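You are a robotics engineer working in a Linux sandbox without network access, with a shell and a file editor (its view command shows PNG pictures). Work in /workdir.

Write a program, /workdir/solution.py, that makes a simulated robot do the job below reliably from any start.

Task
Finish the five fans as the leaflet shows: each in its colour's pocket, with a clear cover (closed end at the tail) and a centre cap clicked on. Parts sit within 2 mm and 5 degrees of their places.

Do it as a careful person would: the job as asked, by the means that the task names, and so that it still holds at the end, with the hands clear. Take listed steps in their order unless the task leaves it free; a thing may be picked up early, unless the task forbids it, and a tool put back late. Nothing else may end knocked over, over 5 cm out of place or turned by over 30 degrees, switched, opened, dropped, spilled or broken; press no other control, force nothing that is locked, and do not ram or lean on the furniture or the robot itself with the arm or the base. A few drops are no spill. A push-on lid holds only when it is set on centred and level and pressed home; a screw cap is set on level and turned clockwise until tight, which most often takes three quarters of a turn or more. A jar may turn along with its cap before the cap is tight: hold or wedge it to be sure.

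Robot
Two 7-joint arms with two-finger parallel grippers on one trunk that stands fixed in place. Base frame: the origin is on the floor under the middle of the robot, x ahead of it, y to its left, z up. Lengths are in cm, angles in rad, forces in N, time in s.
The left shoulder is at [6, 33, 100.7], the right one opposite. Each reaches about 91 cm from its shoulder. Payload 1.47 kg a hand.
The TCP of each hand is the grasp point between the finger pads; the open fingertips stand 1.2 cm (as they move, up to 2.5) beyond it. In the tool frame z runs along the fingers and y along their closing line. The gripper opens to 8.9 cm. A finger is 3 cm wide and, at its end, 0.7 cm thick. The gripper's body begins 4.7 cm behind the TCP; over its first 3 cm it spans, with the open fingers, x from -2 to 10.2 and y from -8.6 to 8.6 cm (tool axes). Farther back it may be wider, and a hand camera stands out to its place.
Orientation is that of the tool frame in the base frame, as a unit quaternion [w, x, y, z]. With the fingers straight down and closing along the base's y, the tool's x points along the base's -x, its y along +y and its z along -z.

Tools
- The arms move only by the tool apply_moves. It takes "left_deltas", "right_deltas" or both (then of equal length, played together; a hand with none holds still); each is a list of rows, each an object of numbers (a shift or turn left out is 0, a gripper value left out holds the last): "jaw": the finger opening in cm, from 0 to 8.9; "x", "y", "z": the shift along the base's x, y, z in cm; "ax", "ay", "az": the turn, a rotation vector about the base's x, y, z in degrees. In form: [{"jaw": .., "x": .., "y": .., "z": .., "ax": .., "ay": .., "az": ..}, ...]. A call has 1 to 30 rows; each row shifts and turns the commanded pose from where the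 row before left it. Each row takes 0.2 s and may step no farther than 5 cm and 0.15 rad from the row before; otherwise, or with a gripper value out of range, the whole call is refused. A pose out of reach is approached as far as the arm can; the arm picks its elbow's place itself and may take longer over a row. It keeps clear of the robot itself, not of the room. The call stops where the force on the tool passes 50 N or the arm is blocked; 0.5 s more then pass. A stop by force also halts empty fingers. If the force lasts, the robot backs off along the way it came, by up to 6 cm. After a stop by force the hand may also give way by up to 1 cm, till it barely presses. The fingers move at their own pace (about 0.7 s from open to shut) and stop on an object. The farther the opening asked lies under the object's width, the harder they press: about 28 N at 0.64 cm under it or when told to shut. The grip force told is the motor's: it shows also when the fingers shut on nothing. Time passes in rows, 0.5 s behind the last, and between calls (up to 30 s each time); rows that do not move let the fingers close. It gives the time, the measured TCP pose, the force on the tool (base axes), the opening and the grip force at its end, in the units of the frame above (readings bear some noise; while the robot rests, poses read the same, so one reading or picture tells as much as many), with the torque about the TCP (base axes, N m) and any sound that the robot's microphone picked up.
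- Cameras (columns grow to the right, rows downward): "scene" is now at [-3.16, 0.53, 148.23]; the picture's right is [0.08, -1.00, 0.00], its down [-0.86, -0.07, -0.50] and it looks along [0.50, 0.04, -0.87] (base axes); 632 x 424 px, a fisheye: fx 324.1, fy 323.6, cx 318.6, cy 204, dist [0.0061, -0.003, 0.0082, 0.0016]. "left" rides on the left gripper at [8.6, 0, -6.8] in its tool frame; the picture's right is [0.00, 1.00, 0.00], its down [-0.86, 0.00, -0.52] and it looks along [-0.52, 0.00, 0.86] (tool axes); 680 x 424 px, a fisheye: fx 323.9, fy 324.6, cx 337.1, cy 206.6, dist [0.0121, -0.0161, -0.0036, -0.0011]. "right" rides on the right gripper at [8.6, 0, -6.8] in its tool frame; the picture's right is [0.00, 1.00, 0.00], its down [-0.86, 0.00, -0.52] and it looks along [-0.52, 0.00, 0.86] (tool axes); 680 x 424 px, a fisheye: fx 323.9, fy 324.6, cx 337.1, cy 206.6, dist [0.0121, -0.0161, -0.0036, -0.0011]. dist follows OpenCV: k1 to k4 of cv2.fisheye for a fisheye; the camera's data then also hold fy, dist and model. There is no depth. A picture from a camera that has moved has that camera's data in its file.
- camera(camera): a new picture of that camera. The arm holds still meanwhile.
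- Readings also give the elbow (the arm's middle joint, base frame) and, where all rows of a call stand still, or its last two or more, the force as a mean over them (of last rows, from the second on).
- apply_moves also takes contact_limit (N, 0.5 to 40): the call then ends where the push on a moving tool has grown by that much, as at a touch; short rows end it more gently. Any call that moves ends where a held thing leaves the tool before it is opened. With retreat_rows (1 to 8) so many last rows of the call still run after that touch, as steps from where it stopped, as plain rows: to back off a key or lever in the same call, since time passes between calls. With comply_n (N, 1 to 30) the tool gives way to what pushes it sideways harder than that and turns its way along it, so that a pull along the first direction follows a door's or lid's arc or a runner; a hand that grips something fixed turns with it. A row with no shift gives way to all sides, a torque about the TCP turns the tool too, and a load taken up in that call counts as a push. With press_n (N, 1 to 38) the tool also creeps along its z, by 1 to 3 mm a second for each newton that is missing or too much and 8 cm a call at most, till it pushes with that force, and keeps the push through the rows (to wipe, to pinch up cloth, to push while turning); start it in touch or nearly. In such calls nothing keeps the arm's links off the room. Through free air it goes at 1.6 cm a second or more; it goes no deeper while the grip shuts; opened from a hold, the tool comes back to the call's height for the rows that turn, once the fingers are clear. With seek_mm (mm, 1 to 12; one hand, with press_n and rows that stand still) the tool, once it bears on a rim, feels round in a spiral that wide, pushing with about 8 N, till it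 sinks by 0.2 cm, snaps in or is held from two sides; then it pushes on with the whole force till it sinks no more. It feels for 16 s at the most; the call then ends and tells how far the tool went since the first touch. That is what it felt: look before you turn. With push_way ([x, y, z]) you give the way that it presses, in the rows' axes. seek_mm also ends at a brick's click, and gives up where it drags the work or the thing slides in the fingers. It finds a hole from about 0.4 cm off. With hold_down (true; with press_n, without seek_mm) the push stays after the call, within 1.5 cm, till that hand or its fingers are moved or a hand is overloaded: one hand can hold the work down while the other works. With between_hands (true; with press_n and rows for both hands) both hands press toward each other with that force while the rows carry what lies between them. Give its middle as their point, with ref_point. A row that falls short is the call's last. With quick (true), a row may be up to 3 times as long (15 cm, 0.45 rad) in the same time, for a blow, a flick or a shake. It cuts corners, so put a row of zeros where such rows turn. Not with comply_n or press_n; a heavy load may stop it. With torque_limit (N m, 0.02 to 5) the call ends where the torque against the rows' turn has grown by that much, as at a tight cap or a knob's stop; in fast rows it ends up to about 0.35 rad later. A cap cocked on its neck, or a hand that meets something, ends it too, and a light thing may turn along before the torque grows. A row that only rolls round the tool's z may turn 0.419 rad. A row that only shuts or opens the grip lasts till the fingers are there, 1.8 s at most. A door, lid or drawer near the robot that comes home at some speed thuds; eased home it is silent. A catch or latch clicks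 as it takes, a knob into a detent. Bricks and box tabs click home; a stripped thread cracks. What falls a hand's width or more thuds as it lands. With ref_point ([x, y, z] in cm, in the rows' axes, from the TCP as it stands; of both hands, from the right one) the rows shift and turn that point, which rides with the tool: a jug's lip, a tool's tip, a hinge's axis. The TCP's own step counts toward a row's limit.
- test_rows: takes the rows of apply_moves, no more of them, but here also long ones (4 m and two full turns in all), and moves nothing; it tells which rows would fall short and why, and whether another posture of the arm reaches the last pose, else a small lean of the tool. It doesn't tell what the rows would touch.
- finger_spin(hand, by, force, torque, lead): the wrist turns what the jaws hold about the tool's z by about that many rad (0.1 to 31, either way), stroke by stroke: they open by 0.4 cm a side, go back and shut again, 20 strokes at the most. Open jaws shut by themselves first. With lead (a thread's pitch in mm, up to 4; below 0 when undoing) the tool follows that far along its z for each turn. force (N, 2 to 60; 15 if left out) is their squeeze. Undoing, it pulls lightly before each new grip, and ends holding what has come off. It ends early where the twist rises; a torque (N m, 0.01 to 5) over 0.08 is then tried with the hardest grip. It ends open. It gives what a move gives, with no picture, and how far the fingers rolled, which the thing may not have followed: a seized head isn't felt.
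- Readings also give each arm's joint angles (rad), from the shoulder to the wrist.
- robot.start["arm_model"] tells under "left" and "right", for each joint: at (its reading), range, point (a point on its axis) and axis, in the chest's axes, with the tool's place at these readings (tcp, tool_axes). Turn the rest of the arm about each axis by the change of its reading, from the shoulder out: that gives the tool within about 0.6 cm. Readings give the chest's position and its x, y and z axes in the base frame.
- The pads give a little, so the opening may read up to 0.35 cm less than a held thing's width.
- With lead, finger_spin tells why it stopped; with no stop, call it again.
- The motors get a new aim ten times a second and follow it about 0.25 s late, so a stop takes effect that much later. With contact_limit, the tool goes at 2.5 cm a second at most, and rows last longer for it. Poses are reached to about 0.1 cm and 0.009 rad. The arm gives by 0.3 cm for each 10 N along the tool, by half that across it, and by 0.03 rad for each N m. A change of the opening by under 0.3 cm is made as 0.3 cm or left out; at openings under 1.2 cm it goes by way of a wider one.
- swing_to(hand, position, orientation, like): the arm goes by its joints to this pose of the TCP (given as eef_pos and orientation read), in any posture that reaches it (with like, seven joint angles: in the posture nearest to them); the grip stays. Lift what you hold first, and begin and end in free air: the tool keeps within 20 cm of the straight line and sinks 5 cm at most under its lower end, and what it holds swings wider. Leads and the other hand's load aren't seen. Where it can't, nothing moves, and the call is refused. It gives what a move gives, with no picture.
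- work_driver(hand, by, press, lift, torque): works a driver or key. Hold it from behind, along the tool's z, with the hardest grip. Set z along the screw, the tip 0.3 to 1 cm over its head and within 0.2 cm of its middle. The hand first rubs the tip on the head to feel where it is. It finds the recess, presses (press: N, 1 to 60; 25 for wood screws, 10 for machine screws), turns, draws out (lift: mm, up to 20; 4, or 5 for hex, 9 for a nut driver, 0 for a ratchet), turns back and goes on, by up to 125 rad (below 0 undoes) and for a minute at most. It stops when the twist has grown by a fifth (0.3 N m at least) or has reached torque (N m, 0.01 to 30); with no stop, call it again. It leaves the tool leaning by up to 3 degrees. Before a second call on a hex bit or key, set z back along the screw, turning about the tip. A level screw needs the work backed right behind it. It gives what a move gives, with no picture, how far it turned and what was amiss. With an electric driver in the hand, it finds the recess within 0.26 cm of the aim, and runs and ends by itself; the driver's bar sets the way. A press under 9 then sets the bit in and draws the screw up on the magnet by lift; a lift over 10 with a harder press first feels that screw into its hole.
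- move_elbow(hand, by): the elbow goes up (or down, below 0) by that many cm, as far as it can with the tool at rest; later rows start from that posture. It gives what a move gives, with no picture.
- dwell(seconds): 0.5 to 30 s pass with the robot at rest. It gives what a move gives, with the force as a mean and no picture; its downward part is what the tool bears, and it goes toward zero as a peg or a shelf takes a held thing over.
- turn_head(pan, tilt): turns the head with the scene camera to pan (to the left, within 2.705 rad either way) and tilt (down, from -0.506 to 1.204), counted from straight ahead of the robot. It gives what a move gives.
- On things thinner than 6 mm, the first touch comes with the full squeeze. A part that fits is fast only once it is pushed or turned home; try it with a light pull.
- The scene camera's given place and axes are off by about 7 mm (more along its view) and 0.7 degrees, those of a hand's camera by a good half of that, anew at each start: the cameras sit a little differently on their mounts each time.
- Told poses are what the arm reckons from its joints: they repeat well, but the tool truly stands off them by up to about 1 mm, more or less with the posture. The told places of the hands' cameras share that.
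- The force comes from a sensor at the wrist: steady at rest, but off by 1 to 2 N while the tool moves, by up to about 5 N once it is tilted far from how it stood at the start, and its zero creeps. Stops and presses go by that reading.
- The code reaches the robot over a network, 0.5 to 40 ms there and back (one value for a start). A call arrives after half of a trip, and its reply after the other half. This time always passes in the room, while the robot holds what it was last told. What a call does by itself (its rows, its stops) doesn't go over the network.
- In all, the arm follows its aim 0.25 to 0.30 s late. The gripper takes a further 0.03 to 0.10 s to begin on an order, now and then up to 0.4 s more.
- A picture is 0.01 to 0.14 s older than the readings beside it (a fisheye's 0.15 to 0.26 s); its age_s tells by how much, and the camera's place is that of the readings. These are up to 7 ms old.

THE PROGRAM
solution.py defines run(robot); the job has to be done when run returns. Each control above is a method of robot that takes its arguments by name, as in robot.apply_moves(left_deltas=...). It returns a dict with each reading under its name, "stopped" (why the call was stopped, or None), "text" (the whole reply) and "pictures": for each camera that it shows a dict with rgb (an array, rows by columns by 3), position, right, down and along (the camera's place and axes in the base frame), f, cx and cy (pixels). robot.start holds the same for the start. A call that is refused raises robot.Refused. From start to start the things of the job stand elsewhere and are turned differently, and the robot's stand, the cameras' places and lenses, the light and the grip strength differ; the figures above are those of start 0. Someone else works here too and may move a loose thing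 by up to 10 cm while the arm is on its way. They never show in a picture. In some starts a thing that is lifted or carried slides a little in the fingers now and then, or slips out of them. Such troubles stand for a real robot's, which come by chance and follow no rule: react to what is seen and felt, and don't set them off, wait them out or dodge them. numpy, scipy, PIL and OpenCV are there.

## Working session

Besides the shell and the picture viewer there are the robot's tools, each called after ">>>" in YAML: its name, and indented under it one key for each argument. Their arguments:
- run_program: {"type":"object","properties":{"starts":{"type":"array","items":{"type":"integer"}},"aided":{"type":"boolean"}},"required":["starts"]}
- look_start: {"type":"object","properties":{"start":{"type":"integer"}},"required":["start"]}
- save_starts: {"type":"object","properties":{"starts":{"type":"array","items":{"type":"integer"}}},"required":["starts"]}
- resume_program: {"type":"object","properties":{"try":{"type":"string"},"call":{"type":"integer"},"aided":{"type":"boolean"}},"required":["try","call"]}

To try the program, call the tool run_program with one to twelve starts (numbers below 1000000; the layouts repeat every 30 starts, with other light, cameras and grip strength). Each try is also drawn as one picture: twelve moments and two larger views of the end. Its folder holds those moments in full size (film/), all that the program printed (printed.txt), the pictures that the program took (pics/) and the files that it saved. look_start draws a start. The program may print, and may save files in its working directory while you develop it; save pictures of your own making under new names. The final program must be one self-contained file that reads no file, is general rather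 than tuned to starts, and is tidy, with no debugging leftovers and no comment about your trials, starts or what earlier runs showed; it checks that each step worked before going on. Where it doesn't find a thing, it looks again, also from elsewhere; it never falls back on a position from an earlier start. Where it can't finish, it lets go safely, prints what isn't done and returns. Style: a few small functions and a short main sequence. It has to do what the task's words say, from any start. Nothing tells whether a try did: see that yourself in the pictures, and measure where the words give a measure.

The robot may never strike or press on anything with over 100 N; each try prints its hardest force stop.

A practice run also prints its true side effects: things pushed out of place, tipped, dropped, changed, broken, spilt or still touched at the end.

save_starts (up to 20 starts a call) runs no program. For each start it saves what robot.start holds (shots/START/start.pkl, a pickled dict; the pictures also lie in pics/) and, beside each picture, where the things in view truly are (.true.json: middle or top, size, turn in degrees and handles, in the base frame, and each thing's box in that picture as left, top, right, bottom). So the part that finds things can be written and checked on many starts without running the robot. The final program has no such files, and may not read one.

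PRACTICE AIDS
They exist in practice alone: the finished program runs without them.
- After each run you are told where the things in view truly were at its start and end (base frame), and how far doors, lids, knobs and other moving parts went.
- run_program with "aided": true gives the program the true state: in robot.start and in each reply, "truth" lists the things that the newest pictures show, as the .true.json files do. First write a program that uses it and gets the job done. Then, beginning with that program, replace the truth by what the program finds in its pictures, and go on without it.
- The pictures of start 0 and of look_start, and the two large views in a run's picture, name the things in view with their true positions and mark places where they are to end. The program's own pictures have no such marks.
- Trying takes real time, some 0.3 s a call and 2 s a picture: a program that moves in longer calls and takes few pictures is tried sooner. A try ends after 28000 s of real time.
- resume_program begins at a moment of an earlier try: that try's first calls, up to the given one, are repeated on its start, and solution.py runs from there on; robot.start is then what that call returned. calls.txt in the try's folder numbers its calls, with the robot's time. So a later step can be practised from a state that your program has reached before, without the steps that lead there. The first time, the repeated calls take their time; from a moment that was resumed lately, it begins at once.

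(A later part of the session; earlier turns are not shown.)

View /workdir/v/end42a.png

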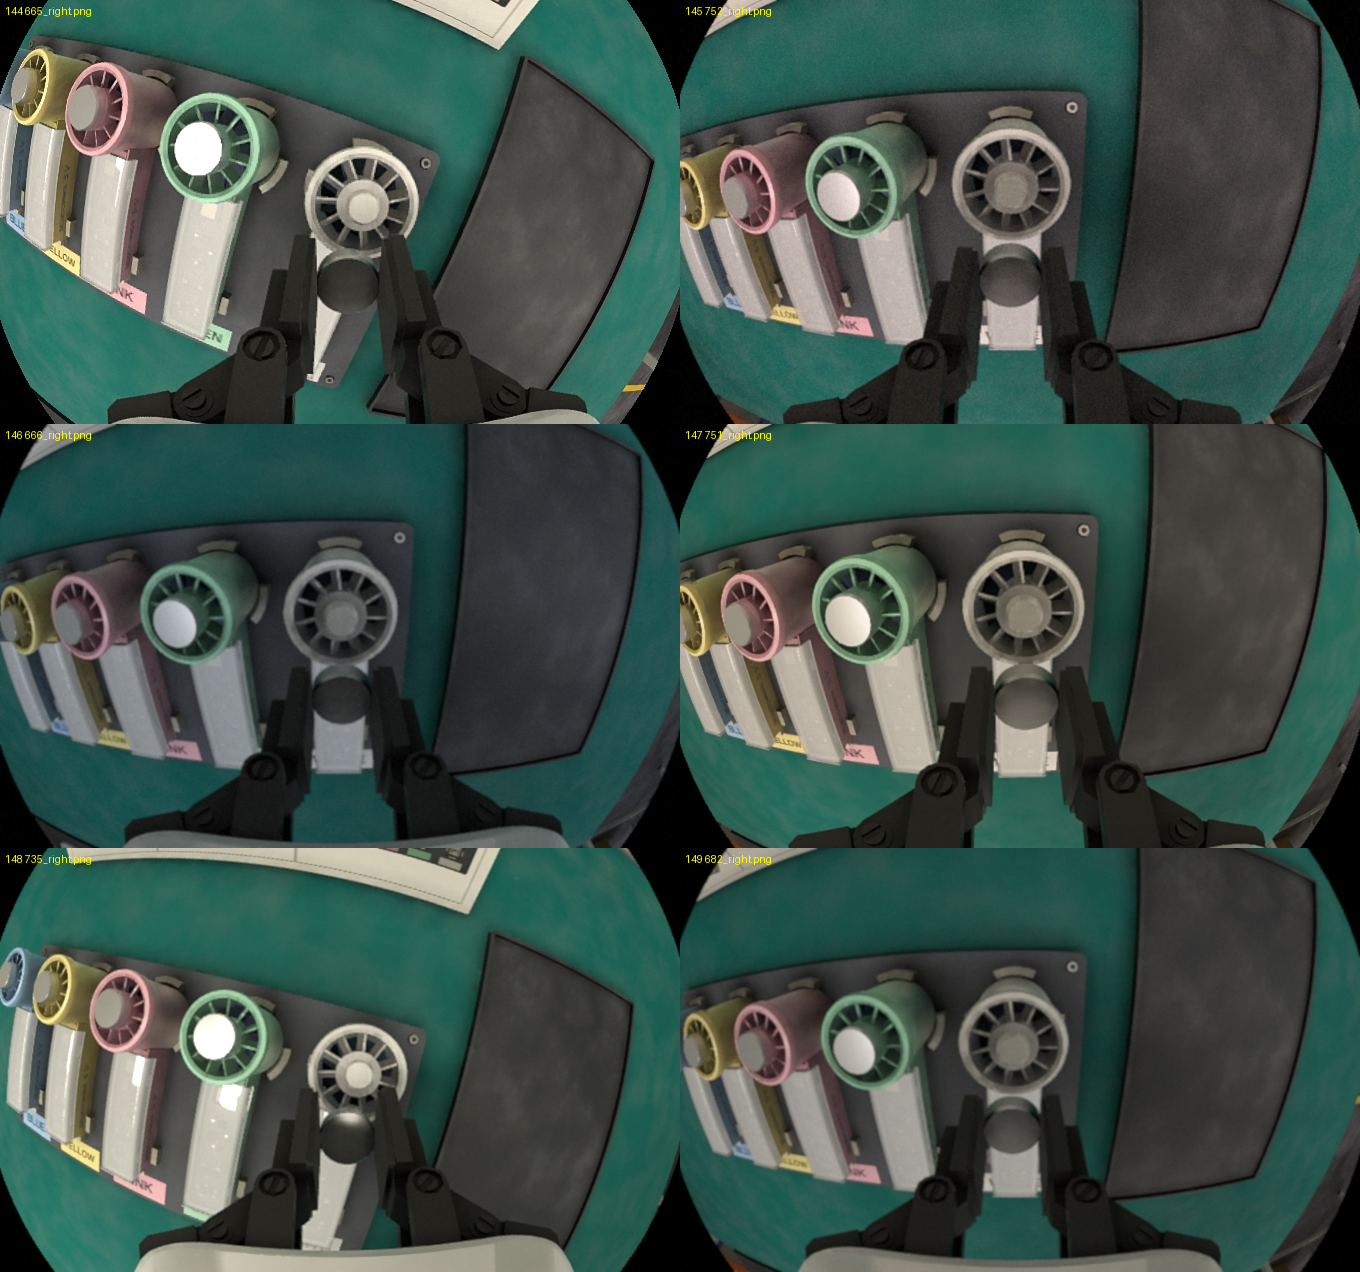

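View /workdir/v/end42b.png

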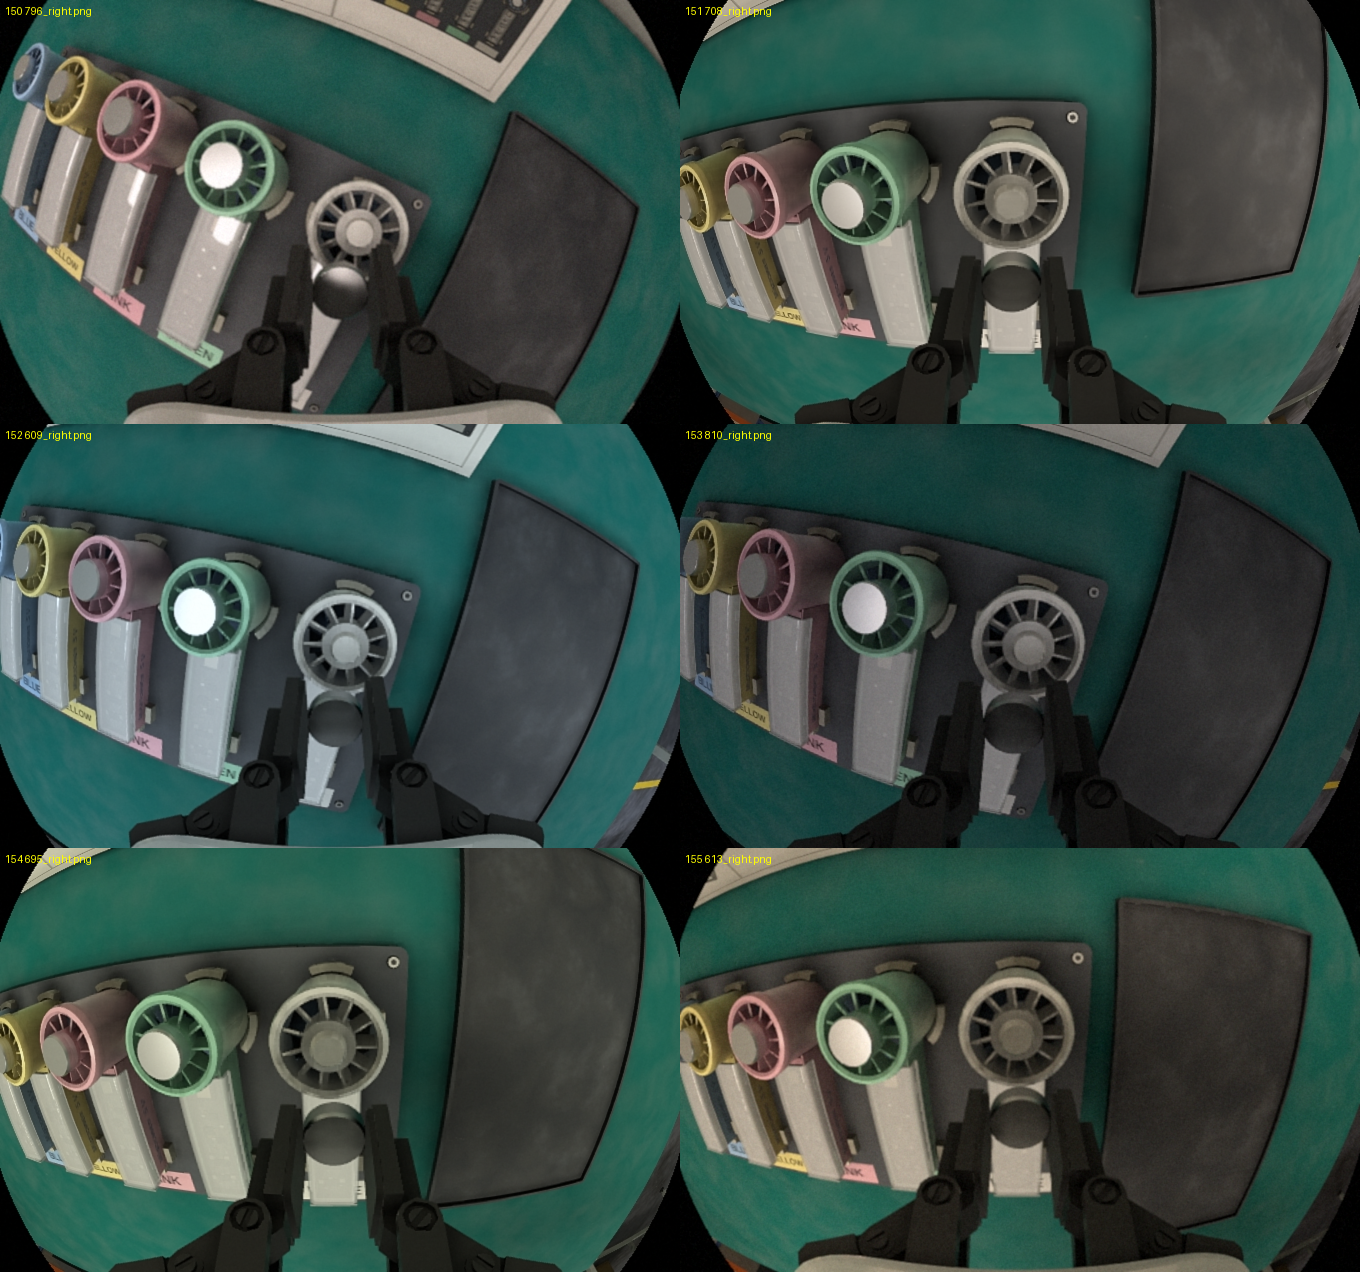

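View /workdir/v/end42c.png

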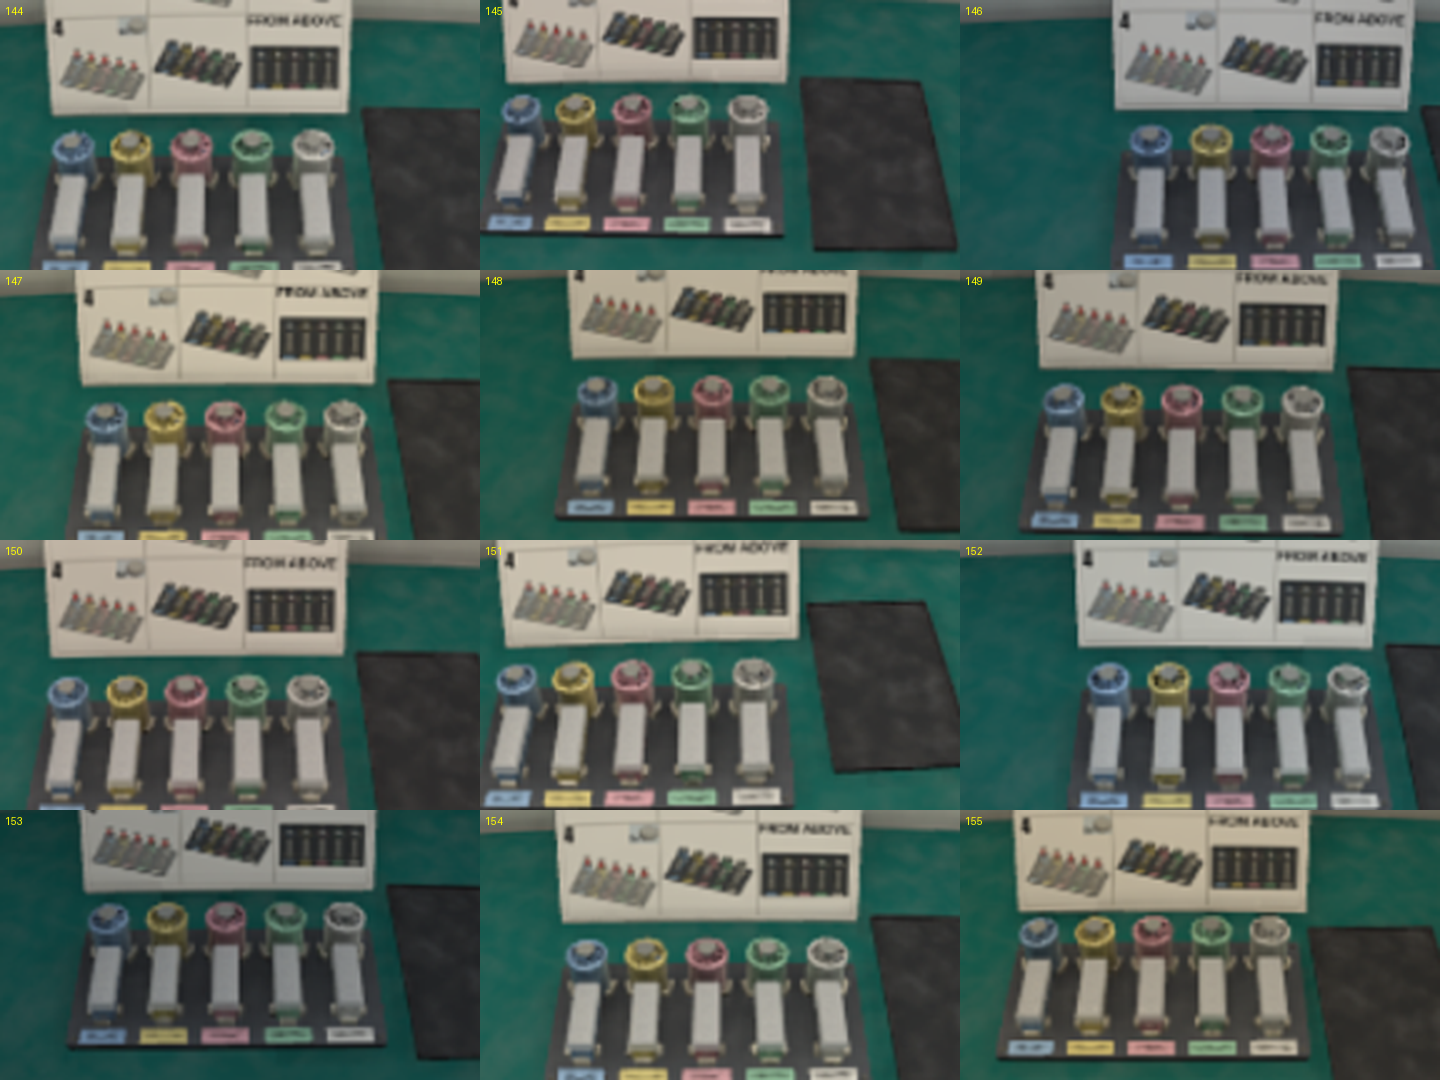

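```bash
cd /workdir; cat runs/042_start*/printed.txt | sort | uniq -c | sort -rn; echo "tries with slips: $(grep -l slipped runs/042_start*/printed.txt | wc -l)"; cmp solution.py runs/042_start155/solution.py && echo "identical to the tried file"; grep -nE "^(import|from) " solution.py; grep -nE "open\(|\.load\(|imread|imwrite|pickle|truth|note\(" solution.py; echo "-- comments"; grep -n "#" solution.py | cut -c1-150; sed -n 1,14p solution.py
```

```text
     17 Setback: the part slipped out of the fingers.
      4 Setback: the cover is not where it should be.
      2 Setback: the fan is not where it should be.
      1 Setback: the fingers met something beside the cover.
      1 Setback: the fingers did not close on the cover.
      1 Setback: the cover does not lie down.
      1 Setback: the cap is not where it should be.
tries with slips: 8
identical to the tried file
7:from dataclasses import dataclass, replace
8:from functools import lru_cache
9:from itertools import product
11:import cv2
12:import numpy as np
13:from numpy.linalg import inv, norm
14:from scipy.ndimage import gaussian_filter, gaussian_filter1d, maximum_filter
15:from scipy.spatial.transform import Rotation
-- comments
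22:# ---------------------------------------------------------------- geometry
75:# ---------------------------------------------------------------- the things of the job
80:GAPS = 7.5 * np.arange(-2.5, 3)     # where the gaps beside the seated fans run
132:    edges: object                   # its visible edges, given the eye's place in its own frame
133:    tops: list = ()                 # its solid shape, as flat polygons
134:    tint: tuple = (0.3, 0.4, 0.3)   # the mix of red, green and blue in which it stands out
135:    seat: np.ndarray = None         # its finished place in a fan's frame
136:    levels: tuple = ()              # the heights above the table at which it may lie
137:    sag: float = 0.0                # how much lower it may come to hang if it slides in the fingers
138:    back: "Kind" = None             # how it looks when it lies on its back
139:    lie: np.ndarray = None          # for a fan on its side: the fan's own frame in the level frame under it
185:# ---------------------------------------------------------------- the hand's shape, in the tool frame
187:TIP = 2.55      # how far the gripping fingertips stand beyond the TCP
217:# ---------------------------------------------------------------- vision
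356:# ---------------------------------------------------------------- the arms
378:        self.mount = np.eye(4)      # the hand camera's true place, seen from its told place
379:        self.zeros = np.zeros(7)    # how far the joints truly stand off their readings
380:        self.load = None            # the part in the fingers
381:        self.hold = np.eye(4)       # the tool's pose in that part's frame
382:        self.span = 0.0             # the opening at which it was gripped
383:        self.snapped = False        # whether something was heard to click
480:# ---------------------------------------------------------------- the bench and the ways across it
484:    shape: Kind             # its kind, or what that looks like the way it has fallen
486:    strayed: bool = False   # whether it was found only after a setback
487:    pocket: int = None      # where a fan belongs by its colour
504:        self.known = False      # whether the first look round is complete
505:        self.fixture = None     # its pose
506:        self.labels = {}        # the hues of the pockets' labels in each arm's camera
508:        self.placed = {}        # finished parts by (kind, pocket)
509:        self.busy = None        # the part of a step that has not ended yet
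510:        self.hemmed_in = 0      # how many parts could not be got at since the last one was placed
511:        self.tried = []         # the grips taken since then; one that keeps failing gives way to others
512:        self.searches = 0       # how often the whole table has been searched; each search looks from other sides
644:# ---------------------------------------------------------------- looking round
866:# ---------------------------------------------------------------- choosing a grip
868:HOVER = {FAN: 7.0, COVER: 3.5, CAP: 3.5}    # how far above its grip the hand stops to look
873:    hold: np.ndarray        # the tool's pose in the part's frame once the fingers have closed
874:    approach: np.ndarray    # the same before that; the closing fingers line a skew part up
877:    points: np.ndarray      # the room that the open and the closed hand need, in the tool frame
879:    fine: bool              # good enough to put the part in its place with
960:    number: int     # of the target, among those asked for; None for a stop on the way
1022:# ---------------------------------------------------------------- handling the parts
1238:# ---------------------------------------------------------------- the job
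"""Finish five hand fans: seat each in its colour's pocket, then click on its cover and its cap.

Poses are 4 x 4 matrices in the base frame; lengths are in cm, angles in degrees. A part's own frame
lies on its underside: a fan's under the head with x from tail to head, a cover's in the middle with
x toward the open end. The fixture's frame lies on the plate, under the middle pocket's head.
"""
from dataclasses import dataclass, replace
from functools import lru_cache
from itertools import product

import cv2
import numpy as np
from numpy.linalg import inv, norm
from scipy.ndimage import gaussian_filter, gaussian_filter1d, maximum_filter
```

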